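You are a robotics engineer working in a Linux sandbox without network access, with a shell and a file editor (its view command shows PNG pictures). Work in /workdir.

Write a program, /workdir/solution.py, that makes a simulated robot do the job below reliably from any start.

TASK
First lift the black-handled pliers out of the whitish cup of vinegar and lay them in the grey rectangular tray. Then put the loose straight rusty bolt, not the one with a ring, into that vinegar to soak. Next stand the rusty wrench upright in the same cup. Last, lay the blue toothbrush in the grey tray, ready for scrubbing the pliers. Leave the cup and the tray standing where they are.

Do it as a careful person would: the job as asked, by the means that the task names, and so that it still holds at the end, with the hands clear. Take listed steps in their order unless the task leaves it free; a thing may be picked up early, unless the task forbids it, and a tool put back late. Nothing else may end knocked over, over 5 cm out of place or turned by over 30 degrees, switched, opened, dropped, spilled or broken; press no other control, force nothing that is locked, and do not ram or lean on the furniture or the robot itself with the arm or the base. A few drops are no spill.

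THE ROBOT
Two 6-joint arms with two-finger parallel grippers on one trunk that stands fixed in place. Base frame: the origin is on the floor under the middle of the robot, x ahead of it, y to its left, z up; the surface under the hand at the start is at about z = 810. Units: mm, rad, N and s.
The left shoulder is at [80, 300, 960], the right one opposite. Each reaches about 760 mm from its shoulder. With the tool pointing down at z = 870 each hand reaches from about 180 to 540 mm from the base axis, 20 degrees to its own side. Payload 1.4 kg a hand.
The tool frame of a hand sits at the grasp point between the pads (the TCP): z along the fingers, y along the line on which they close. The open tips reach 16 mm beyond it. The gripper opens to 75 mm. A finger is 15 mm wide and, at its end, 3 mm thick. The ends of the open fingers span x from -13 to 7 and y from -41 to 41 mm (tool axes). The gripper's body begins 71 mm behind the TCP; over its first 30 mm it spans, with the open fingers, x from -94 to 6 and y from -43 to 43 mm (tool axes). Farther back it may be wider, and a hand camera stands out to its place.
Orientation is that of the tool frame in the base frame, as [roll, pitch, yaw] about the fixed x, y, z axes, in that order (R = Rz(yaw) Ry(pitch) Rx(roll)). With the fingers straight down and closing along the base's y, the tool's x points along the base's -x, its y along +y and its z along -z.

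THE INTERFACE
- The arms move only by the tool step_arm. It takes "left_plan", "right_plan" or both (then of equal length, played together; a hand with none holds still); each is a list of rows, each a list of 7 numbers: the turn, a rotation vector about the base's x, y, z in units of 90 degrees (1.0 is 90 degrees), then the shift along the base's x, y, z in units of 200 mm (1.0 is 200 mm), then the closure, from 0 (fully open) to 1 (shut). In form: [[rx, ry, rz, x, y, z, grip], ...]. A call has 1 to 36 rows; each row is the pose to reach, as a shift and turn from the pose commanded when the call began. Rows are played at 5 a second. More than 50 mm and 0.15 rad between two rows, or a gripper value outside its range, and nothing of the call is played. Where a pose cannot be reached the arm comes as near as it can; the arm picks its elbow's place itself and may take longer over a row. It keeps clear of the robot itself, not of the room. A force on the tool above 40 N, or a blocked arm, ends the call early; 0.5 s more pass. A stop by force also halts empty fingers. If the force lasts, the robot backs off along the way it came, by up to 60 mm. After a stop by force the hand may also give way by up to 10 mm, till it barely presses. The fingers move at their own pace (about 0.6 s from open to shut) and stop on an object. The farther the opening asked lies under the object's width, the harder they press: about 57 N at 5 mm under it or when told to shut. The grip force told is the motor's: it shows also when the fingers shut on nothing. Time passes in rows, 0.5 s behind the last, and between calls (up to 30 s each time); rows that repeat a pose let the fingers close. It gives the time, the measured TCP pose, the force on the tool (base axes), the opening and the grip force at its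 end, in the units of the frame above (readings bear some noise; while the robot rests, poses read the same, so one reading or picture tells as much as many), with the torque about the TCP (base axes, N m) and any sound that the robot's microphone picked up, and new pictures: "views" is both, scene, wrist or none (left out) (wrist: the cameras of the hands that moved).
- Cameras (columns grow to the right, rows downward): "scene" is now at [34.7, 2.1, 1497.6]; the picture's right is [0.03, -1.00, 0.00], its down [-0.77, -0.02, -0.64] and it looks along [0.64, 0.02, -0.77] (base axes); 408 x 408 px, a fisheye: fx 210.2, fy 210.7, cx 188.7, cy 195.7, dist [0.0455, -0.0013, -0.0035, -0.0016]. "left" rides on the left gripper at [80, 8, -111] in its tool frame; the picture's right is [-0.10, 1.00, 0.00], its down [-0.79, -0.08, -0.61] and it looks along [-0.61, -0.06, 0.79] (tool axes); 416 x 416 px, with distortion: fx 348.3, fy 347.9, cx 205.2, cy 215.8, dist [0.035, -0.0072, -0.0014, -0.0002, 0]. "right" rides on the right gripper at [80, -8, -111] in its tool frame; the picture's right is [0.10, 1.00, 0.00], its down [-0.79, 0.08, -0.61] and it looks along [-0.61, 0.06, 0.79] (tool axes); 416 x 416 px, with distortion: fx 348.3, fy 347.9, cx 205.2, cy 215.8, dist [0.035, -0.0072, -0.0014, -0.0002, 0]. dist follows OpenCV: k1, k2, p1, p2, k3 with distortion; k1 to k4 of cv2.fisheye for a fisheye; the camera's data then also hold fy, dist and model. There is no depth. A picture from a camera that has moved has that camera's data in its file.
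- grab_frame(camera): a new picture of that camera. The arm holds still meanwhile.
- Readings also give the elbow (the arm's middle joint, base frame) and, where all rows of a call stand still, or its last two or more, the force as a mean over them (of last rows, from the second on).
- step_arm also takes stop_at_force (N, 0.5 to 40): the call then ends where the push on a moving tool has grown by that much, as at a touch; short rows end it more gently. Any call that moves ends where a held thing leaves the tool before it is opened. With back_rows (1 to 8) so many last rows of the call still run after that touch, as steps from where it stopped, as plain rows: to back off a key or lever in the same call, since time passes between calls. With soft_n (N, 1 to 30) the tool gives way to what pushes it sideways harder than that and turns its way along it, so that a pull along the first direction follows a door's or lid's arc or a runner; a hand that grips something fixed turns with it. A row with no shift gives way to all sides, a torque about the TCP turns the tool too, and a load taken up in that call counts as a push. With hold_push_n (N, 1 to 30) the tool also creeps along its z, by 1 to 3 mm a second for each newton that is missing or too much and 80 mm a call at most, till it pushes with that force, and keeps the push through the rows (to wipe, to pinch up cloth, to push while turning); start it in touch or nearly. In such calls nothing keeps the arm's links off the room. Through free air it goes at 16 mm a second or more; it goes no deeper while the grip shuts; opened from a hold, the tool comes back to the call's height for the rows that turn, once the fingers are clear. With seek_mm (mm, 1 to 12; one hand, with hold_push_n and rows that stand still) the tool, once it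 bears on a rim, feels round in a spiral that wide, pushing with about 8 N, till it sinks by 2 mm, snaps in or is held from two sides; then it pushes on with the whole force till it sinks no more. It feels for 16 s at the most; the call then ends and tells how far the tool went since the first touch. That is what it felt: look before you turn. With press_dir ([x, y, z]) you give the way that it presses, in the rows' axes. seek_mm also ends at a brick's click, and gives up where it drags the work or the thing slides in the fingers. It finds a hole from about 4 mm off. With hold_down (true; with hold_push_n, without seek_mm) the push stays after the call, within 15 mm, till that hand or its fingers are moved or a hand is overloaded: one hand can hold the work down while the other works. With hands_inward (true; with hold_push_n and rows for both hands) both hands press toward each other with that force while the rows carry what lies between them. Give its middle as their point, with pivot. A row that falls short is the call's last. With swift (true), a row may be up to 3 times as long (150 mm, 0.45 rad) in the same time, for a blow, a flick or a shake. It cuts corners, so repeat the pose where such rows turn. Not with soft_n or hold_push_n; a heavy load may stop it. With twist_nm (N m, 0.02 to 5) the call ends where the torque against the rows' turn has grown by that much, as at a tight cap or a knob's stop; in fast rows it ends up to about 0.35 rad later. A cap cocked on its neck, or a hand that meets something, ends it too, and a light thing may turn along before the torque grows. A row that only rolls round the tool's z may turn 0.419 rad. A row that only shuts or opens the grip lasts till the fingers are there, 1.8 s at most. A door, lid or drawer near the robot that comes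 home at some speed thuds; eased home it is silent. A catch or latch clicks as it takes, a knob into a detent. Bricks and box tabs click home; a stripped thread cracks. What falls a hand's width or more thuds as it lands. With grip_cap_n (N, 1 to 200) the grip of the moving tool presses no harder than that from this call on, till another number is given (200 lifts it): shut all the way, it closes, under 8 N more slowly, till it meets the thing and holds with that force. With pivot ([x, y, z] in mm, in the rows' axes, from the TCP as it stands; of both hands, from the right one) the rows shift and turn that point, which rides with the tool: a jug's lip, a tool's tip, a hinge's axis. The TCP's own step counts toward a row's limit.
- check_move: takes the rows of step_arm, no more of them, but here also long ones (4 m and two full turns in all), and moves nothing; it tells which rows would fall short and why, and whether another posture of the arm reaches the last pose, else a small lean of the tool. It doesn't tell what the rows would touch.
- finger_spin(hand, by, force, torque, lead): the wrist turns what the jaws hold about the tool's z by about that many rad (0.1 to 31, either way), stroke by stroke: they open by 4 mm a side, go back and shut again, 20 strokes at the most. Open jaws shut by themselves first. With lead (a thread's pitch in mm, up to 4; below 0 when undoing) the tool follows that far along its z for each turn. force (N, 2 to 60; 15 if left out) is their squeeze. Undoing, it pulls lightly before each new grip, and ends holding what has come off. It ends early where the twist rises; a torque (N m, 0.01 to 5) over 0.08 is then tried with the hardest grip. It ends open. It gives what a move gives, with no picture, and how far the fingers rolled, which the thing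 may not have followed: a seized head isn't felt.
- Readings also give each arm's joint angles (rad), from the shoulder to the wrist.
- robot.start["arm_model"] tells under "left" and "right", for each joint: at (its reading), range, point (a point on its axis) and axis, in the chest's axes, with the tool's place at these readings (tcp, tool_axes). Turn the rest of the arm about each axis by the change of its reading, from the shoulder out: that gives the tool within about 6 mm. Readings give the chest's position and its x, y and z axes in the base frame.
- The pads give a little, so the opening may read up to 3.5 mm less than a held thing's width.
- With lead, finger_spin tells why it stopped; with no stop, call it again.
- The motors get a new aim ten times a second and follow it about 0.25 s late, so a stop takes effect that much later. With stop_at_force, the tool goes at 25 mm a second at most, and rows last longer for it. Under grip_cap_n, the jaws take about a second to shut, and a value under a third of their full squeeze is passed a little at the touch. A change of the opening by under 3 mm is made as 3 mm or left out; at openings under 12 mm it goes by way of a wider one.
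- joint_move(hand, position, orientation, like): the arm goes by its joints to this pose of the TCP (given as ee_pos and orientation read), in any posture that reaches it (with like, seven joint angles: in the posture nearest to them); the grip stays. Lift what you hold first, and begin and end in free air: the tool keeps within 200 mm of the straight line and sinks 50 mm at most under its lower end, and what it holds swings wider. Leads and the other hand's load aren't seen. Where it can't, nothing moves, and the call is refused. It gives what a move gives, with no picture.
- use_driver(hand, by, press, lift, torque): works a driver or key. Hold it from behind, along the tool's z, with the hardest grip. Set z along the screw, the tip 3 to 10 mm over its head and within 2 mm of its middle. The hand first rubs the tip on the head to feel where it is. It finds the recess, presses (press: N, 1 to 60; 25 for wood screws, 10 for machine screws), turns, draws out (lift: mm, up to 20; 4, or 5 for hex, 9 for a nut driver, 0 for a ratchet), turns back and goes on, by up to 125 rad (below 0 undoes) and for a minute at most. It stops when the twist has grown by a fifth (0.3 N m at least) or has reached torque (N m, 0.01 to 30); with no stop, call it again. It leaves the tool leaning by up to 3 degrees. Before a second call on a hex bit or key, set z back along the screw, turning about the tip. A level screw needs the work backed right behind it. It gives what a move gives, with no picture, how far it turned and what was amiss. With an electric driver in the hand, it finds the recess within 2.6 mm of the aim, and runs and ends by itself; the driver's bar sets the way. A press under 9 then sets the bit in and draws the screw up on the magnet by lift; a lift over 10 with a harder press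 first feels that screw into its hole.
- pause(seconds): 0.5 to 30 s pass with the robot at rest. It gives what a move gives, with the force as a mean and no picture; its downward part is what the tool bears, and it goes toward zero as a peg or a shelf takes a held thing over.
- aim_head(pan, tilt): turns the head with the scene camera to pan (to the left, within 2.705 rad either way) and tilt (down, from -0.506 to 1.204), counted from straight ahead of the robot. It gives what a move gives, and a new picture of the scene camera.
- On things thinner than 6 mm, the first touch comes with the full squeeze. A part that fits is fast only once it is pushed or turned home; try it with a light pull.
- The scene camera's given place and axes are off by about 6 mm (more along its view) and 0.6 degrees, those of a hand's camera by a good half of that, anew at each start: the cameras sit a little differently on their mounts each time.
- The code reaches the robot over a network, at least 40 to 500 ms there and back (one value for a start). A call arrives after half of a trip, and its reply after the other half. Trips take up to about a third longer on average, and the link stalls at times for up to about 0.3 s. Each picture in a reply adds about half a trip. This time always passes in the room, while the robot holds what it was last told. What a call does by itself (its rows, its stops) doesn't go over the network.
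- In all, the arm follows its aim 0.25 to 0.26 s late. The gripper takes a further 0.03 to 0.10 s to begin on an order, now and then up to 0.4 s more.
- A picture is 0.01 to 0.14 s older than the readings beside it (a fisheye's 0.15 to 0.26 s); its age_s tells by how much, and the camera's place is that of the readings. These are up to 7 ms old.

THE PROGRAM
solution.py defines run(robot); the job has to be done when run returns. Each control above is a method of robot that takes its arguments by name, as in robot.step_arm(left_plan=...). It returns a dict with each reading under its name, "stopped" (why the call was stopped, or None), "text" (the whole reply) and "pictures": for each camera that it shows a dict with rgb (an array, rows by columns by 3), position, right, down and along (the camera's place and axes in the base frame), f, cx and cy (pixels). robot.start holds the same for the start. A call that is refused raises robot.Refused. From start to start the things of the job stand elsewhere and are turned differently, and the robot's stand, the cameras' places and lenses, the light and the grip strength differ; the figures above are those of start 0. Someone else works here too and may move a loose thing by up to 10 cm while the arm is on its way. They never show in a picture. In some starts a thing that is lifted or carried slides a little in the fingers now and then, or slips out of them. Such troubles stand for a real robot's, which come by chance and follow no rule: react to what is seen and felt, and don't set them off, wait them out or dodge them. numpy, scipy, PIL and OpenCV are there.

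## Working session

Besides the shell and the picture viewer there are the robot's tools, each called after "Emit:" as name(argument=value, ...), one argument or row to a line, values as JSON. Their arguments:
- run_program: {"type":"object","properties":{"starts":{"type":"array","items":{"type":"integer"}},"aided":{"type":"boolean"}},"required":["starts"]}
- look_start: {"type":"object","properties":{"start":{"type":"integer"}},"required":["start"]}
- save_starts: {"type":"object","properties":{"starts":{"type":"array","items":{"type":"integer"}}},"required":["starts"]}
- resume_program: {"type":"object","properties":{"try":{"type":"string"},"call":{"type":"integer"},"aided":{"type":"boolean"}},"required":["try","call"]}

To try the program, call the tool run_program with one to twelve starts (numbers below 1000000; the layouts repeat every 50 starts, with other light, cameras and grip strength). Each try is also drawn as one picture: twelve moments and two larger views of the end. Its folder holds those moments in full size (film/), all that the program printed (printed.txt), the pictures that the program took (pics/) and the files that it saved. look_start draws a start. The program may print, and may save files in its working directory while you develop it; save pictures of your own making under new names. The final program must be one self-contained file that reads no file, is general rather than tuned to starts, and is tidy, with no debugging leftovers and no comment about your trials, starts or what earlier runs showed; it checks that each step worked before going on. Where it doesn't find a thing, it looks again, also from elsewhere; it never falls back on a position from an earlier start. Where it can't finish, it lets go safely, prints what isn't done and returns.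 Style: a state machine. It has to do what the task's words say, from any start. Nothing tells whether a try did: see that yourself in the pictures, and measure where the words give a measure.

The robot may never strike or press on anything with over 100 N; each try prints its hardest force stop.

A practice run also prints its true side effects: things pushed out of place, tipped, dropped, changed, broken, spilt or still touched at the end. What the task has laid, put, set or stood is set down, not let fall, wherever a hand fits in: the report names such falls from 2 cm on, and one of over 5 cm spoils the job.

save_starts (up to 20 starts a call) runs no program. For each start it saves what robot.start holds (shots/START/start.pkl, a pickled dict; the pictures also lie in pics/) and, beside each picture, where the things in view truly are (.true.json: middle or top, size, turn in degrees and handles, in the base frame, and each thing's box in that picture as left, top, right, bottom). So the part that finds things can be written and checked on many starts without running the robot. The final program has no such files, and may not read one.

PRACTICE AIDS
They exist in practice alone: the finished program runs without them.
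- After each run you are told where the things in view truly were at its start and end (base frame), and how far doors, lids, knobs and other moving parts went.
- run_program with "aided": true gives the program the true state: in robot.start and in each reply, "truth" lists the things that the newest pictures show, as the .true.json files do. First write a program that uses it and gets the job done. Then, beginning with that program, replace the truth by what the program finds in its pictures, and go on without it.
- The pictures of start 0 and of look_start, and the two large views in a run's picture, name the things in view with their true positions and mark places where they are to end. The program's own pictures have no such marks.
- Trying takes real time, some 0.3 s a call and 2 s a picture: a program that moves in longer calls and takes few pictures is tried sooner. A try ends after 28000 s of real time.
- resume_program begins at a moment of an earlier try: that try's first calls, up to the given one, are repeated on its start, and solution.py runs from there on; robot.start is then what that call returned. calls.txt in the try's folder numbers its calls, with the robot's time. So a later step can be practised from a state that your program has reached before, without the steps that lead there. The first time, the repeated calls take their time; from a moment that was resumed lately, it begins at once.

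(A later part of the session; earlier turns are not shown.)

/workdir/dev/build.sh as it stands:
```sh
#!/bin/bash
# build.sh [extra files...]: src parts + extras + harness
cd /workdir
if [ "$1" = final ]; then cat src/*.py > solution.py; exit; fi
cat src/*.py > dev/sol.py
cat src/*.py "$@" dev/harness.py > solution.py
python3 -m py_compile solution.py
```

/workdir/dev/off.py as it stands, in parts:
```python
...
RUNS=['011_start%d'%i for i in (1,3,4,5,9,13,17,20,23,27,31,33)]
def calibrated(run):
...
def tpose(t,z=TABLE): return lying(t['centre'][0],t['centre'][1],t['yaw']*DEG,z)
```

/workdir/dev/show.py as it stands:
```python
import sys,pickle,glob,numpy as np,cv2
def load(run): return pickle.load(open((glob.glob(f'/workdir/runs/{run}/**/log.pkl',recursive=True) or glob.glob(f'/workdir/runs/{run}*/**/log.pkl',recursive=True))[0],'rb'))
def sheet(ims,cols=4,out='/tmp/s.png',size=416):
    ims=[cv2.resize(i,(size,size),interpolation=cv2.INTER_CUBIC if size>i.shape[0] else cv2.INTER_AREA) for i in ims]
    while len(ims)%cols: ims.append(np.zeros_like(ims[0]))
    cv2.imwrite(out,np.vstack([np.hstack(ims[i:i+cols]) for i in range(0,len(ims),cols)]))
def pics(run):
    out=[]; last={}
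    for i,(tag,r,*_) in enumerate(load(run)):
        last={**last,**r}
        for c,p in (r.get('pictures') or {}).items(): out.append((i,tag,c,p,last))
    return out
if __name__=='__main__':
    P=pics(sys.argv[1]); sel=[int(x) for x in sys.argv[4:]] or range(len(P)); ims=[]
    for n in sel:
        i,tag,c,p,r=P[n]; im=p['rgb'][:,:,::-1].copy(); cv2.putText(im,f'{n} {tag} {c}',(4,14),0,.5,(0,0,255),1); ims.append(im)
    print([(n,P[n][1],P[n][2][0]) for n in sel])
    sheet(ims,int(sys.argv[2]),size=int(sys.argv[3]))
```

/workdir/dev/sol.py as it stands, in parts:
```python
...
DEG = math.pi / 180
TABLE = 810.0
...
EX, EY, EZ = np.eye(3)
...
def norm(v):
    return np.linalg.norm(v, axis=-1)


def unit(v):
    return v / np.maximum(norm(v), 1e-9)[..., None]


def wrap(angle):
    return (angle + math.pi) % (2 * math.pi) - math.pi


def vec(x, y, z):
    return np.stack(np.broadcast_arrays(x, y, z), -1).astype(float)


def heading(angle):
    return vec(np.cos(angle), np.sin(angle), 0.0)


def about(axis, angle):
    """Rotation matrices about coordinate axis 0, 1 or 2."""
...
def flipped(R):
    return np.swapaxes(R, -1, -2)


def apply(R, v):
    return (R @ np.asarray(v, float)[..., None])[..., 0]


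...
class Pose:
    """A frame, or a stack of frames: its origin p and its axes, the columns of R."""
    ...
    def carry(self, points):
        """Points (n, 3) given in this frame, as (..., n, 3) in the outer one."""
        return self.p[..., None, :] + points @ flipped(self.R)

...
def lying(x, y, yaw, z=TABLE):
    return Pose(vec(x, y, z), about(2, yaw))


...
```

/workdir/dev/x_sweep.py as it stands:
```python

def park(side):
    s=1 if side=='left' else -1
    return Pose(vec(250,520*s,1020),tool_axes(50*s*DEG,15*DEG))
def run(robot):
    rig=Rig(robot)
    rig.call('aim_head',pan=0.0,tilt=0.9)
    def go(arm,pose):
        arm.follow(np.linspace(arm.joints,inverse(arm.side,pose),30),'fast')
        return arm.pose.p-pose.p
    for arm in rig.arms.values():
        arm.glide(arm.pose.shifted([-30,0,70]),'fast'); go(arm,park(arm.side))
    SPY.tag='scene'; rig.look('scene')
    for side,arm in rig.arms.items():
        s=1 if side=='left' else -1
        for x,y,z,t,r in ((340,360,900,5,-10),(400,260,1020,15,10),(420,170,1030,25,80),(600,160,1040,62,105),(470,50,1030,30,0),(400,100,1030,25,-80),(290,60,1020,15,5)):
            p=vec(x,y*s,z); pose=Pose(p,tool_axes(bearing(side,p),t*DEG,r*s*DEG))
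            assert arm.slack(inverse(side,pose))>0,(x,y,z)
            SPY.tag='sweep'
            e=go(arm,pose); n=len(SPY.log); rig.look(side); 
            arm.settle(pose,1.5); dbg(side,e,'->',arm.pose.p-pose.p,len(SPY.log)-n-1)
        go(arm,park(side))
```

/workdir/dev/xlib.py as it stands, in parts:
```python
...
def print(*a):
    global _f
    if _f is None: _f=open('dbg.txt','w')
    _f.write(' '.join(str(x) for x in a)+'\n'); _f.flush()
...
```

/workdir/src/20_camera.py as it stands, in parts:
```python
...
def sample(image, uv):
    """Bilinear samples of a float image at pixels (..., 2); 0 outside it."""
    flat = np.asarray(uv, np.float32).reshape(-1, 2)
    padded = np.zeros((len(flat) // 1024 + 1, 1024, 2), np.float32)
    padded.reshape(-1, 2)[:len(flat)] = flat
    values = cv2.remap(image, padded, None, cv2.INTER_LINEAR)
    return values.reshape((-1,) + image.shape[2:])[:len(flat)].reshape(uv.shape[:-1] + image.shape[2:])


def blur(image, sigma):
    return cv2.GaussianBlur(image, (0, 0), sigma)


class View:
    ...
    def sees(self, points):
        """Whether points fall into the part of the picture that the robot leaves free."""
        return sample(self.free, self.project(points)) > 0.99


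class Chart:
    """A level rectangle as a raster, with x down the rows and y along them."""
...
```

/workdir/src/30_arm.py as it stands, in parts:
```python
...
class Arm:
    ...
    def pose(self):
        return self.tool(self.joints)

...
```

View /tmp/s.png

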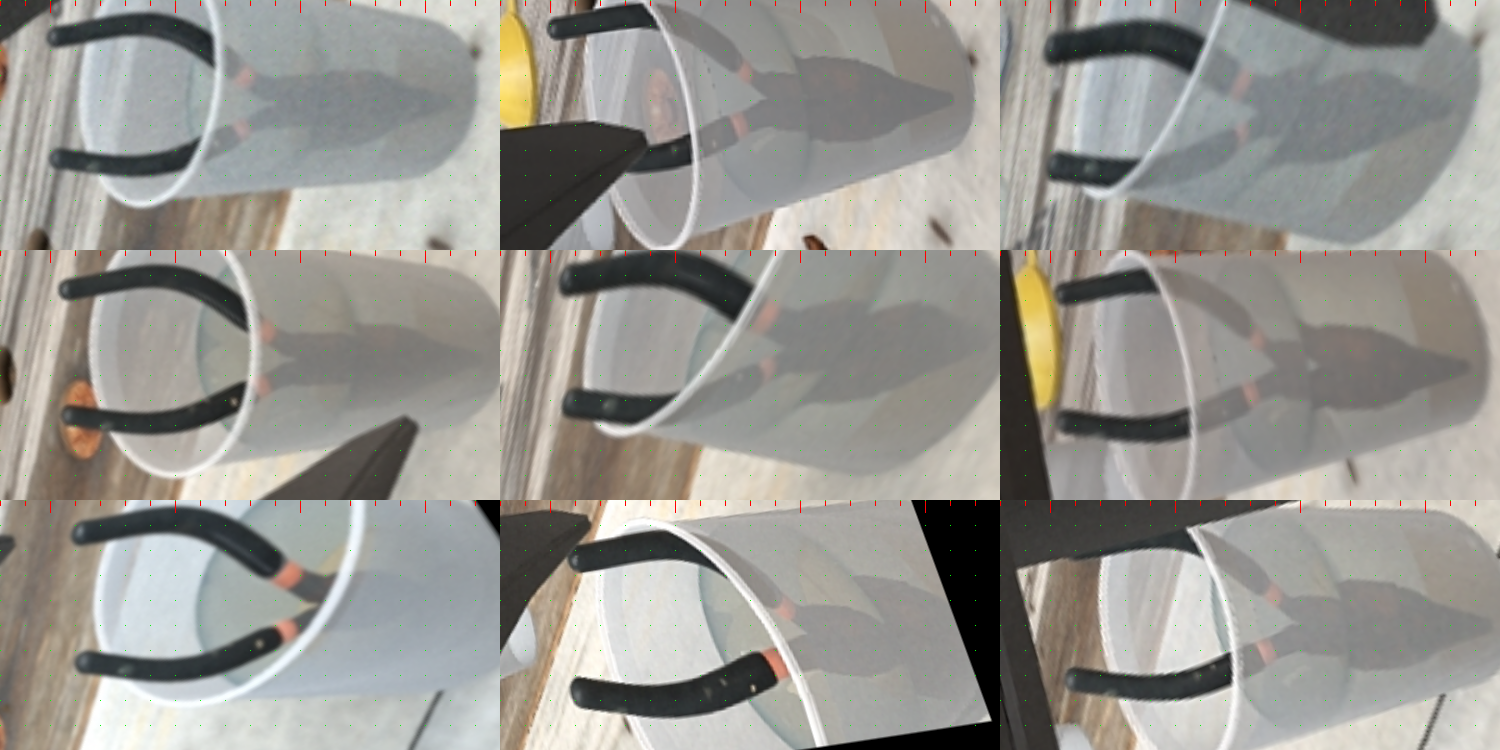

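```bash
cd /workdir; cat > src/50_shapes.py <<'E'
# ------------------------------------------------------------------ shapes
# A thing is known by points of its outline. At each of them the colour should change in a
# known way from inside to outside. The colours below weigh the logarithms of R, G and B.

RUST = np.array([2.0, -2.0, -0.6]) / 0.75
BLUE = np.array([-1.0, 0.0, 1.0]) / 0.35
BLACK = np.array([-0.5, -0.3, -0.2]) / 0.55
WHITE = np.array([0.2, 0.3, 0.5]) / 0.12


def edges(points, outward, along, width, height, colour):
    """One part of an outline: a row for each point, on a core of elliptic cross-section."""
    count = len(points)
    return np.hstack([np.broadcast_to(np.reshape(a, (-1, n)), (count, n)) for a, n in
                      ((points, 3), (unit(outward), 3), (along, 3), (width, 1), (height, 1), (colour, 3))])


def flanks(colour, stations, step=5.0):
    """Both sides of a rod, given by stations (x, y, half width, half height)."""
    stations = np.array(stations, float)
    length = np.r_[0, np.cumsum(norm(np.diff(stations[:, :2], axis=0)))]
    marks = np.linspace(0, length[-1], math.ceil(length[-1] / step) + 1)
    x, y, width, height = (np.interp(marks, length, column) for column in stations.T)
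    along = unit(np.gradient(vec(x, y, 0), axis=0))
    return [edges(vec(x, y, 0), sign * np.cross(EZ, along), along, width, height, colour) for sign in (1, -1)]


def knob(colour, x, y, width, height, degrees):
    """A rounded end, seen in the given directions from its middle."""
    outward = heading(np.array(degrees) * DEG)
    return edges(vec(x, y, np.zeros(len(outward))), outward, np.zeros(3), width, height, colour)


def rim(half_length, half_width, radius, z, count):
    """The thin bright rim of a vessel: a rectangle with rounded corners."""
    angle = np.arange(0.5, 720) * 0.5 * DEG
    ring = np.sign(heading(angle)) * [half_length - radius, half_width - radius, 0] + radius * heading(angle)
    ring = np.vstack([ring, ring[:1]])
    outer, inner = flanks(WHITE, np.c_[ring[:, :2], np.full((len(ring), 2), 1.2)],
                          norm(np.diff(ring, axis=0)).sum() / count)
    outer[:, 2] = inner[:, 2] = z
    return [np.vstack(halves) for halves in zip(np.array_split(outer, 4), np.array_split(inner, 4))]


class Shape:
    """An outline in parts that count equally, and the frame's pose when the thing lies."""

    def __init__(self, parts, height=0.0, slope=0.0):
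        rows = np.vstack(parts)
        self.points, self.outward, self.along = rows[:, :3], rows[:, 3:6], rows[:, 6:9]
        self.width, self.height, self.colour = rows[:, 9], rows[:, 10], rows[:, 11:]
        self.weight = np.concatenate([np.full(len(part), 1 / len(part)) for part in parts]) / len(parts)
        self.rest = Pose(EZ * height, about(1, slope))

    def at(self, x, y, yaw, floor=TABLE):
        return lying(x, y, yaw, floor) @ self.rest


def handle(sign, upto=9):
    stations = [(-76, 25, 3.8, 3.8), (-65, 27.5, 4, 4), (-52, 29.5, 4.6, 4.6), (-40, 29, 5, 5),
                (-28, 25, 5, 5), (-16, 18, 5, 5), (-8, 13, 4.5, 4.5)]
    return flanks(BLACK, np.array(stations[:upto]) * [1, sign, 1, 1], 4.0)


def handle_end(sign):
    return knob(BLACK, -76, 25 * sign, 3.8, 3.8, (150, 180, 210))


BOLT = Shape([*flanks(RUST, [(-28, 0, 5, 5), (39, 0, 5, 5)]), knob(RUST, 40.5, 0, 2, 5, (-8, 0, 8)),
              np.vstack([knob(RUST, -36.5, 0, 12, 12, (-90, 90)), knob(RUST, -36, 0, 6.5, 12, (175, 185))])],
             height=8.4, slope=5.2 * DEG)
EYE_BOLT = Shape([*flanks(RUST, [(-5, 0, 3.5, 3.5), (39, 0, 3.5, 3.5)]), knob(RUST, 40.5, 0, 2, 3.5, (-8, 0, 8)),
                  knob(RUST, -26.5, 0, 16, 4, range(45, 316, 27))], height=4)
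WRENCH = Shape([*flanks(RUST, [(-58, 0, 6, 2.5), (52, 0, 7, 2.5)], 7.0),
                knob(RUST, -75, 0, 12, 6, range(60, 301, 30)),
                np.vstack([knob(RUST, 72, 0, 14.5, 4, (-120, -90, -60, 60, 90, 120)),
                           knob(-RUST, 80, 0, 6, 0, (-90, 90, 180))])], height=4)
BRUSH = Shape([*flanks(BLUE, [(-69, 0, 7, 5.5), (-50, 0, 7.4, 5.8), (-2, 0, 5.8, 5)]),
               np.vstack([knob(BLUE, -71, 0, 2, 0, (175, 185)), knob(BLUE, 0, 0, 2, 0, (-5, 5))]),
               np.vstack(flanks(WHITE, [(10, 0, 4.6, 4), (50, 0, 3.8, 3), (66, 0, 6.2, 3), (88, 0, 6.2, 3)]))],
              height=6)
PLIERS = Shape([np.vstack(handle(1)), np.vstack(handle(-1)), np.vstack([handle_end(1), handle_end(-1)]),
                np.vstack(flanks(BLACK, [(10, 0, 8, 4), (22, 0, 10, 4.5), (34, 0, 9, 4.5), (74, 0, 2.5, 2)]))],
               height=5.5)
HANDLE_ENDS = Shape([np.vstack(handle(1, 2)), np.vstack(handle(-1, 2)), handle_end(1), handle_end(-1)])

CUP_HEIGHT, CUP_RADIUS, CUP_FLOOR_RADIUS = 134.0, 45.5, 33.0
TRAY_HEIGHT, TRAY_HALF = 45.0, np.array([120.0, 65.0])
CUP = Shape(rim(CUP_RADIUS - 1.2, CUP_RADIUS - 1.2, CUP_RADIUS - 1.2, CUP_HEIGHT - 1.2, 40))
TRAY = Shape(rim(*TRAY_HALF - 1.2, 20, TRAY_HEIGHT - 1.2, 64))


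E
cat > src/55_vision.py <<'E'
# ------------------------------------------------------------------ vision

RANDOM = np.random.default_rng(0)


def outline_match(shape, poses, view, softness=1.0):
    """How well each outline point shows in a view (-1 to 1), and whether it is in sight."""
    eye = apply(flipped(poses.R), view.pose.p - poses.p)[..., None, :]
    pixel = norm(shape.points - eye)[..., None] / view.focal[0]
    ray = unit(shape.points - eye)
    along = unit(shape.along - (shape.along * ray).sum(-1, keepdims=True) * ray)
    normal = unit(shape.outward - sum((shape.outward * axis).sum(-1, keepdims=True) * axis for axis in (ray, along)))
    radius = np.hypot(shape.width * (normal * shape.outward).sum(-1), shape.height * normal[..., 2])[..., None]
    margin = 1.8 * softness * pixel
    inner = np.maximum(radius - margin, 0)
    spots = [view.project(poses.carry(shape.points + normal * r)) for r in (inner, np.maximum(radius, margin / 2) + margin)]
    inside, outside = (sample(view.tones(softness), uv) for uv in spots)
    seen = np.minimum(*(sample(view.free, uv) for uv in spots))
    return np.tanh(((inside - outside) * shape.colour).sum(-1)), seen


def match(shape, poses, views, softness=1.0):
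    """The mean match of a shape at each pose. What no view shows counts as a poor match."""
    matches, seen = np.array([outline_match(shape, poses, view, softness) for view in views]).swapaxes(0, 1)
    return (((matches * seen).sum(0) + 0.05) / (seen.sum(0) + 0.15)) @ shape.weight / 0.9


def fit(shape, views, pose_of, guess, spread, tries=200):
    """The parameters near a guess at which pose_of puts the shape where the views show it."""
    best, spread = np.array(guess, float), np.array(spread, float)
    for softness, count in zip((3, 2.5, 2, 1.5, 1, 1, 1, 1), (3, 2, 1, 1, 1, 1, 1, 1)):
        trial = np.vstack([best, best + spread * RANDOM.uniform(-1, 1, (count * tries, len(best)))])
        scores = match(shape, pose_of(*trial.T), views, softness)
        best, spread = trial[scores.argmax()], spread * 0.55
    return best, scores.max()


def clearest(views, shape, pose, count=3):
    """The few views that show a shape at this pose largest."""
    points = pose.carry(shape.points)
    size = [view.sees(points).mean() ** 2 * view.focal[0] / norm(view.pose.p - pose.p) for view in views]
    return [views[i] for i in np.argsort(size)[::-1][:count]]


def survey(shape, views, low, high, count=5, turns=36):
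    """The most promising places (x, y, yaw) of a lying shape within a rectangle of the table."""
    main = (shape.colour == shape.colour[0]).all(1)
    points, outward = shape.points[main], shape.outward[main]
    step, sectors = 2.0, 24
    reach = np.abs(points[:, :2]).max() * 1.2 + 20
    chart = Chart(np.subtract(low, reach), np.add(high, reach), step, TABLE + shape.rest.p[2] + points[0, 2])
    ridge = shape.width[main].max() < 2
    evidence, seen = np.zeros((sectors,) + chart.points.shape[:2], np.float32), 0.3
    for view in views:
        uv = view.project(chart.points)
        steepness = (view.pose.p[2] - chart.points[..., 2]) / norm(chart.points - view.pose.p)
        weight = (cv2.erode(sample(view.free, uv), np.ones((5, 5))) * steepness ** 2).astype(np.float32)
        tone = blur(sample(view.tones(1.0), uv) @ shape.colour[0].astype(np.float32), 0.6)
        seen = seen + weight
        for k in range(sectors // 2):
            dx, dy, _ = heading(2 * math.pi * k / sectors) * (2.2 if ridge else 1.6)
            ahead, behind = (cv2.warpAffine(tone, np.array([[1, 0, s * dy], [0, 1, s * dx]]), tone.shape[::-1]) for s in (-1, 1))
            edge = weight * np.tanh(tone - np.maximum(ahead, behind) if ridge else behind - ahead)
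            evidence[k] += edge
            evidence[k + sectors // 2] += edge if ridge else -edge
    evidence /= seen
    border = int(reach / step)
    rows, columns = np.array(evidence.shape[1:]) - 2 * border
    outline = points + outward * (0 if ridge else shape.width[main, None])
    scores = np.zeros((turns, rows, columns), np.float32)
    yaws = 2 * math.pi * np.arange(turns) / turns
    for score, yaw in zip(scores, yaws):
        cells = np.rint(outline @ about(2, yaw).T / step).astype(int) + border
        sector = np.rint((np.arctan2(outward[:, 1], outward[:, 0]) + yaw) / (2 * math.pi) * sectors).astype(int) % sectors
        for (i, j, _), k, weight in zip(cells, sector, shape.weight[main].astype(np.float32)):
            score += weight * evidence[k, i:i + rows, j:j + columns]
    top = scores.max(0)
    peaks = np.argwhere(top == maximum_filter(top, 21))
    peaks = peaks[np.argsort(-top[tuple(peaks.T)])[:count]]
    return [(*chart.points[i + border, j + border, :2], yaws[scores[:, i, j].argmax()]) for i, j in peaks]


E
python3 - <<'E'
p='/workdir/src/20_camera.py'; s=open(p).read()
s=s.replace('''np.float32)

    def project''','''np.float32)
        self.blurred = {}

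    def tones(self, softness):
        """The logarithm of the picture, blurred to the given softness."""
        if softness not in self.blurred:
            self.blurred[softness] = blur(np.log(self.rgb + 8), 0.7 * softness)
        return self.blurred[softness]

    def project''')
open(p,'w').write(s)
E
dev/build.sh dev/x_sweep.py; cat > dev/_a.py <<'E'
from off import *
S={'coach bolt':BOLT,'old wrench':WRENCH,'blue toothbrush':BRUSH,'fish print cup':CUP,'soaking tray':TRAY}
for run in RUNS[int(sys.argv[1])::2]:
    rig,V,T=calibrated(run); W=[v for v in V if v.tag=='sweep']; out=[]; t0=time.time()
    for name,sh in S.items():
        t=T[name]; c=survey(sh,W,(280,-600),(850,520),4,1 if sh is CUP else 36); r=[]
        for x,y,a in c:
            vs=clearest(W,sh,sh.at(x,y,a))
            b=max((fit(sh,vs,sh.at,g,(8,8,.15),60) for g in ([(x,y,a)] if sh in (CUP,TRAY) else [(x,y,a),(x,y,a+np.pi)] if sh is not BRUSH else [(x,y,a),(x-71*np.cos(a),y-71*np.sin(a),a+np.pi)])),key=lambda b:b[1])
            r.append((b[1],b[0][:2]-t['centre'][:2],wrap(b[0][2]-t['yaw']*DEG)/DEG))
        g=[k for k in range(len(r)) if norm(r[k][1])<30]; o=[x for x in r if norm(x[1])>=30]; o=max(o,key=lambda a:a[0])
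        out.append(name.split()[-1][:4]+(' #%d %.2f %d,%d,%d'%(g[0],r[g[0]][0],*r[g[0]][1],r[g[0]][2]) if g else ' MISS')+' /%.2f@%d,%d'%(o[0],*o[1]))
    print(run[9:],' | '.join(out),'%ds'%(time.time()-t0))
E
export OMP_NUM_THREADS=1; python3 dev/_a.py 0 & python3 dev/_a.py 1; wait
```

```text
1 bolt #0 0.99 3,0,0 /0.65@-3,209 | wren #0 0.96 1,0,0 /0.43@-70,-214 | toot #0 0.80 5,5,-1 /0.39@14,589 | cup #0 0.66 0,1,95 /0.40@-290,-317 | tray MISS /0.44@-195,-226 6s
4 bolt #0 0.99 -4,4,0 /0.71@-22,239 | wren #0 0.92 -6,0,0 /0.42@37,-178 | toot #0 0.90 -4,1,0 /0.40@-11,450 | cup #0 0.73 -9,1,88 /0.36@-292,96 | tray MISS /0.37@-370,680 6s
9 bolt #0 0.99 -11,-8,-1 /0.73@-187,260 | wren #0 0.91 -5,-10,0 /0.44@253,-264 | toot #0 0.82 -14,-5,-2 /0.38@109,144 | cup #0 0.68 -11,-12,89 /0.40@-299,67 | tray MISS /0.40@-350,444 6s
17 bolt #0 0.99 -13,1,0 /0.60@-148,209 | wren #0 0.95 -14,0,0 /0.46@87,-148 | toot #0 0.84 -11,5,0 /0.44@-96,481 | cup #0 0.57 -16,-1,95 /0.37@-448,-425 | tray MISS /0.37@-429,682 6s
23 bolt #0 1.00 -7,-1,0 /0.63@6,77 | wren #0 0.96 -6,-2,0 /0.56@12,-51 | toot #0 0.84 -9,-2,0 /0.40@-146,438 | cup #0 0.82 -8,-3,88 /0.75@217,-311 | tray MISS /0.35@-219,-330 6s
31 bolt #0 0.98 -7,3,1 /0.63@171,400 | wren #0 0.84 -9,-2,0 /0.39@48,-230 | toot #0 0.81 -6,8,1 /0.44@-170,652 | cup #0 0.81 -10,3,88 /0.68@218,-303 | tray MISS /0.32@-228,-360 6s
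3 bolt #0 0.94 5,0,0 /0.71@304,526 | wren #0 0.95 1,-2,0 /0.45@111,81 | toot #0 0.80 4,0,0 /0.43@126,548 | cup #0 0.76 1,-1,97 /0.49@228,-307 | tray MISS /0.37@-323,627 6s
5 bolt #0 0.99 1,1,0 /0.70@256,479 | wren #0 0.95 0,0,0 /0.38@-152,-330 | toot #0 0.88 5,3,0 /0.44@61,633 | cup #0 0.73 -1,2,99 /0.37@-254,171 | tray MISS /0.38@-292,-318 7s
13 bolt #0 0.98 0,-4,0 /0.64@31,235 | wren #0 0.93 1,-5,0 /0.50@-71,-245 | toot #0 0.70 2,-5,-1 /0.43@-11,524 | cup #0 0.86 0,-7,97 /0.39@-273,-256 | tray MISS /0.38@-323,-251 6s
20 bolt #0 1.00 -8,2,0 /0.62@243,352 | wren #0 0.93 -8,0,0 /0.41@253,134 | toot MISS /0.40@-110,598 | cup #0 0.82 -10,3,91 /0.38@-293,-263 | tray MISS /0.37@-309,806 6s
27 bolt #1 0.93 -15,-1,0 /0.70@172,554 | wren #0 0.87 -12,-4,0 /0.41@161,153 | toot #0 0.71 -15,-6,0 /0.39@-3,617 | cup #1 0.54 -15,-3,98 /0.69@211,-310 | tray MISS /0.37@-215,670 6s
33 bolt #0 1.00 -8,-3,0 /0.62@-16,128 | wren #0 0.96 -8,-6,0 /0.40@-53,-165 | toot #0 0.75 -8,-5,-1 /0.37@-48,513 | cup #0 0.64 -10,-6,90 /0.36@-343,-386 | tray MISS /0.29@-283,508 6s
```

```bash
cd /workdir; cat > dev/_a.py <<'E'
from off import *
rows=[]
for run in ('011_start3','011_start1','011_start13'):
    rig,V,T=calibrated(run); P=tpose(T['soaking tray'],854); row=[]
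    x=np.arange(-150,150,.6); yy=np.arange(-90,90,.6)
    pts=P.carry(vec(x[None],yy[:,None],0).reshape(-1,3)).reshape(len(yy),len(x),3)
    cs=sorted([(v.sees(pts).mean()**2/norm(v.pose.p-P.p),v) for v in V if v.tag=='sweep'],key=lambda a:-a[0])
    for _,v in cs[:2]+[(0,V[0])]:
        im=np.clip(sample(v.rgb,v.project(pts)),0,255).astype(np.uint8)[:,:,::-1].copy()
        for p in TRAY.points[::2]: cv2.circle(im,(int((p[0]+150)/.6),int((p[1]+90)/.6)),1,(0,0,255))
        row.append(im)
    rows.append(np.hstack(row))
cv2.imwrite('/tmp/s.png',np.vstack(rows))
E
python3 dev/_a.py
```

```text
(no output)
```

View /tmp/s.png

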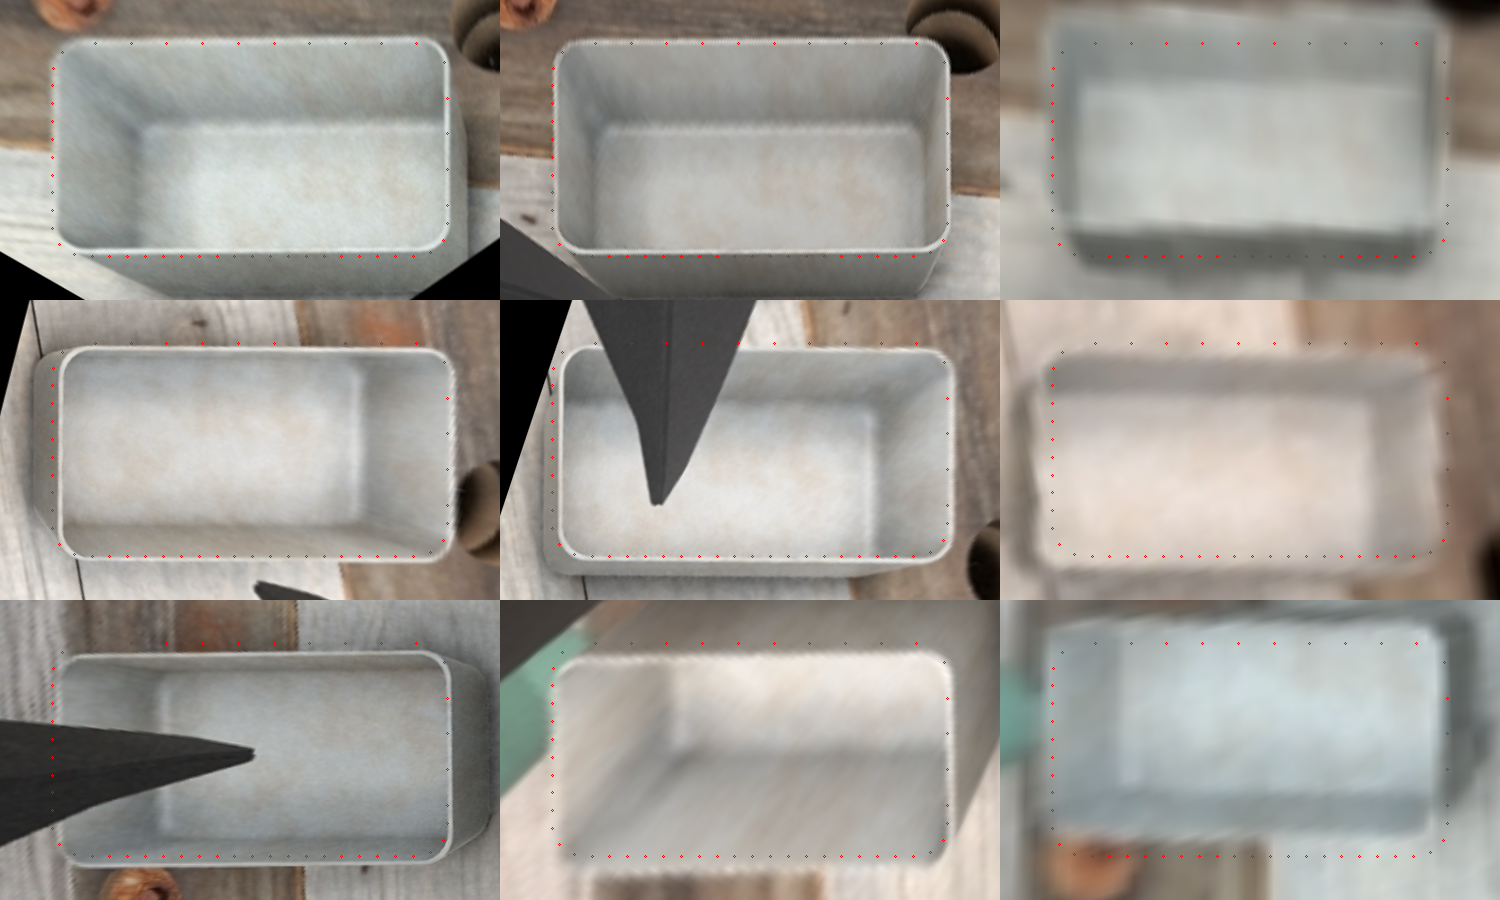

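```bash
cd /workdir; python3 - <<'E'
p='/workdir/src/55_vision.py'; s=open(p).read()
a=s.index("def survey")
s=s[:a]+'''def edge_evidence(shape, views, chart, sectors):
    """For each outward direction, how much every spot of a chart looks like the shape's edge."""
    colour = shape.colour[0].astype(np.float32)
    evidence, seen = np.zeros((sectors,) + chart.points.shape[:2], np.float32), 0.3
    for view in views:
        uv = view.project(chart.points)
        steepness = (view.pose.p[2] - chart.points[..., 2]) / norm(chart.points - view.pose.p)
        weight = cv2.erode(sample(view.free, uv), np.ones((5, 5))) * steepness.astype(np.float32) ** 2
        tone = blur(sample(view.tones(1.0), uv) @ colour, 0.6)
        seen = seen + weight
        for k in range(sectors // 2):
            dx, dy, _ = 1.8 * heading(2 * math.pi * k / sectors)
            ahead, behind = (cv2.warpAffine(tone, np.array([[1, 0, s * dy], [0, 1, s * dx]]), tone.shape[::-1])
                             for s in (-1, 1))
            if shape.is_rim:
                evidence[[k, k + sectors // 2]] += weight * (np.tanh(tone - ahead) + np.tanh(tone - behind))
            else:
                evidence[[k, k + sectors // 2]] += weight * np.tanh([behind - ahead, ahead - behind])
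    return maximum_filter(evidence / seen, (1, 2, 2))


def survey(shape, views, low, high, count=5):
    """The most promising places (x, y, yaw) of a lying shape within a rectangle of the table."""
    main = (shape.colour == shape.colour[0]).all(1)
    outward, step, sectors = shape.outward[main], 2.0, 24
    outline = shape.points[main] + outward * shape.width[main, None] * (not shape.is_rim)
    reach = norm(outline[:, :2]).max()
    border = int(reach / step) + 2
    chart = Chart(np.subtract(low, border * step), np.add(high, border * step), step,
                  TABLE + shape.rest.p[2] + outline[0, 2])
    evidence = edge_evidence(shape, views, chart, sectors)
    rows, columns = np.array(evidence.shape[1:]) - 2 * border
    top, top_yaw = np.full((rows, columns), -1.0), np.zeros((rows, columns))
    for yaw in np.arange(0, shape.period, 5 / reach):
        cells = np.rint(outline @ about(2, yaw).T / step).astype(int) + border
        sector = np.rint((np.arctan2(outward[:, 1], outward[:, 0]) + yaw) * sectors / (2 * math.pi))
        score = np.zeros((rows, columns), np.float32)
        for (i, j, _), k, weight in zip(cells, sector.astype(int) % sectors, shape.weight[main]):
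            score = cv2.scaleAdd(evidence[k, i:i + rows, j:j + columns], weight, score)
        top_yaw[score > top] = yaw
        top = np.maximum(top, score)
    peaks = np.argwhere((top == maximum_filter(top, 21)) & (top > 0))
    peaks = peaks[np.argsort(-top[tuple(peaks.T)])[:count]]
    return [(*chart.points[i + border, j + border, :2], top_yaw[i, j]) for i, j in peaks]


'''
open(p,'w').write(s)
p='/workdir/src/50_shapes.py'; s=open(p).read()
s=s.replace("def __init__(self, parts, height=0.0, slope=0.0):","def __init__(self, parts, height=0.0, slope=0.0, period=2 * math.pi):")
s=s.replace("        self.rest = Pose(EZ * height, about(1, slope))\n","        self.rest = Pose(EZ * height, about(1, slope))\n        self.period = period          # the turn after which it looks the same\n        self.is_rim = period < 2 * math.pi\n")
s=s.replace("CUP_HEIGHT - 1.2, 40))","CUP_HEIGHT - 1.2, 40), period=0.01)").replace("20, TRAY_HEIGHT - 1.2, 64))","18, TRAY_HEIGHT - 1.2, 56), period=math.pi)").replace("*TRAY_HALF - 1.2","*TRAY_HALF - 1.6")
open(p,'w').write(s)
E
dev/build.sh dev/x_sweep.py; sed -i 's/,4,1 if sh is CUP else 36)/,4)/' dev/_a.py; cat > dev/t_survey.py <<'E'
from off import *
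S={'coach bolt':BOLT,'old wrench':WRENCH,'blue toothbrush':BRUSH,'fish print cup':CUP,'soaking tray':TRAY}
mode=sys.argv[2]
for run in RUNS[int(sys.argv[1])::2]:
    rig,V,T=calibrated(run); W=[v for v in V if v.tag==mode]; out=[]; t0=time.time()
    for name,sh in S.items():
        t=T[name]; c=survey(sh,W,(280,-600),(850,520),4); r=[]
        for x,y,a in c:
            vs=clearest(W,sh,sh.at(x,y,a),5 if sh.is_rim else 3)
            b=max((fit(sh,vs,sh.at,g,(6,6,.06 if sh.is_rim else .15),60) for g in ([(x,y,a)] if sh in (CUP,TRAY) else [(x,y,a),(x,y,a+np.pi)] if sh is not BRUSH else [(x,y,a),(x-71*np.cos(a),y-71*np.sin(a),a+np.pi)])),key=lambda b:b[1])
            r.append((b[1],b[0][:2]-t['centre'][:2],wrap(b[0][2]-t['yaw']*DEG)/DEG))
        g=[k for k in range(len(r)) if norm(r[k][1])<30]; o=[x for x in r if norm(x[1])>=30]; o=max(o,key=lambda a:a[0])
        out.append(name.split()[-1][:4]+(' #%d %.2f'%(g[0],r[g[0]][0])+(' %d,%d,%d'%(*r[g[0]][1],r[g[0]][2]) if sh is TRAY or mode=='scene' else '') if g else ' MISS')+' /%.2f'%(o[0]))
    print(run[9:],' | '.join(out),'%ds'%(time.time()-t0))
E
export OMP_NUM_THREADS=1; for m in sweep scene; do python3 dev/t_survey.py 0 $m & python3 dev/t_survey.py 1 $m; wait; done
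```

```text
1 bolt #0 0.99 /0.67 | wren #0 0.95 /0.43 | toot #0 0.80 /0.39 | cup #0 0.64 /0.18 | tray #0 0.53 1,2,0 /0.30 7s
4 bolt #0 0.99 /0.71 | wren #0 0.92 /0.41 | toot #0 0.86 /0.40 | cup #0 0.68 /0.18 | tray #0 0.54 -6,4,0 /0.29 8s
9 bolt #0 0.99 /0.66 | wren #0 0.91 /0.44 | toot #0 0.83 /0.38 | cup #0 0.61 /0.18 | tray #0 0.53 -10,-11,-1 /0.31 7s
17 bolt #0 0.99 /0.63 | wren #0 0.95 /0.46 | toot #0 0.84 /0.44 | cup #0 0.60 /0.15 | tray #0 0.58 -14,2,0 /0.28 7s
23 bolt #0 1.00 /0.63 | wren #0 0.95 /0.56 | toot #0 0.83 /0.42 | cup #0 0.75 /0.71 | tray #0 0.74 -9,0,179 /0.30 7s
31 bolt #0 0.98 /0.63 | wren #0 0.85 /0.39 | toot #0 0.81 /0.44 | cup #0 0.74 /0.63 | tray #0 0.74 -8,4,0 /0.28 7s
3 bolt #0 0.94 /0.70 | wren #0 0.95 /0.48 | toot #0 0.80 /0.41 | cup #0 0.71 /0.53 | tray #0 0.67 2,0,0 /0.27 7s
5 bolt #0 0.99 /0.70 | wren #0 0.95 /0.37 | toot #0 0.88 /0.44 | cup #0 0.74 /0.22 | tray #0 0.64 0,3,0 /0.27 8s
13 bolt #3 0.98 /0.63 | wren #0 0.93 /0.43 | toot #0 0.70 /0.42 | cup #0 0.79 /0.28 | tray #0 0.53 -1,-5,179 /0.30 7s
20 bolt #0 1.00 /0.71 | wren #0 0.93 /0.39 | toot MISS /0.38 | cup #0 0.77 /0.12 | tray #0 0.64 -8,4,0 /0.30 8s
27 bolt #1 0.93 /0.70 | wren #0 0.85 /0.40 | toot #0 0.71 /0.38 | cup #0 0.56 /0.69 | tray #0 0.62 -15,-2,0 /0.36 8s
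33 bolt #0 1.00 /0.63 | wren #0 0.96 /0.40 | toot #0 0.75 /0.37 | cup #0 0.65 /0.14 | tray #0 0.64 -10,-4,0 /0.29 7s
1 bolt #0 0.74 -7,5,179 /0.75 | wren #0 0.77 -12,8,0 /0.46 | toot #0 0.66 -6,6,-1 /0.24 | cup #0 0.60 -14,7,88 /0.35 | tray #0 0.20 -2,-5,4 /0.31 2s
4 bolt #0 0.85 9,4,0 /0.79 | wren #0 0.80 9,7,0 /0.49 | toot #0 0.75 13,0,1 /0.46 | cup #0 0.62 5,6,89 /0.27 | tray #2 0.18 22,-1,-2 /0.41 2s
9 bolt #2 0.65 7,6,-1 /0.71 | wren #0 0.75 2,14,0 /0.45 | toot #0 0.70 8,7,-1 /0.34 | cup #0 0.68 7,11,91 /0.20 | tray MISS /0.42 2s
17 bolt #2 0.68 -18,9,-171 /0.80 | wren #0 0.74 -18,2,0 /0.43 | toot #0 0.68 -12,15,0 /0.23 | cup MISS /0.56 | tray MISS /0.41 2s
23 bolt #0 0.85 -8,-5,-177 /0.83 | wren #0 0.74 -3,-15,177 /0.49 | toot #0 0.74 -11,-5,0 /0.30 | cup #0 0.53 -16,-3,88 /0.22 | tray #3 0.11 -2,-12,-175 /0.40 2s
31 bolt #0 0.85 -8,6,0 /0.81 | wren #0 0.78 -12,-2,179 /0.47 | toot #0 0.68 -10,7,2 /0.34 | cup #0 0.62 -16,9,90 /0.35 | tray #0 0.08 0,21,-5 /0.32 2s
3 bolt #0 0.71 16,-8,0 /0.70 | wren #0 0.70 2,-2,-179 /0.44 | toot #0 0.75 19,-6,0 /0.19 | cup #0 0.70 5,-4,89 /0.27 | tray #0 0.16 26,-11,1 /0.43 2s
5 bolt #0 0.84 17,-8,0 /0.74 | wren #0 0.77 14,-8,0 /0.52 | toot #0 0.72 22,-12,-1 /0.30 | cup #0 0.63 4,-3,88 /0.42 | tray #1 0.28 23,-12,0 /0.38 2s
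13 bolt #2 0.76 7,9,0 /0.79 | wren #0 0.73 -3,17,179 /0.48 | toot #0 0.75 12,6,0 /0.24 | cup #0 0.70 -7,12,87 /0.41 | tray MISS /0.42 2s
20 bolt #0 0.89 -3,3,0 /0.80 | wren #0 0.76 1,-4,-179 /0.53 | toot #0 0.71 -6,5,0 /0.32 | cup #0 0.65 -15,7,93 /0.42 | tray #0 0.25 1,5,-4 /0.38 2s
27 bolt #1 0.81 -2,9,176 /0.83 | wren #0 0.74 2,-3,178 /0.50 | toot #0 0.55 3,9,3 /0.31 | cup #0 0.35 -9,2,93 /0.21 | tray #0 0.49 7,3,0 /0.24 2s
33 bolt #0 0.85 10,3,1 /0.78 | wren #0 0.75 3,-6,-179 /0.52 | toot #0 0.71 10,2,-1 /0.28 | cup #0 0.42 -5,4,88 /0.36 | tray #0 0.31 19,-2,5 /0.41 2s
```

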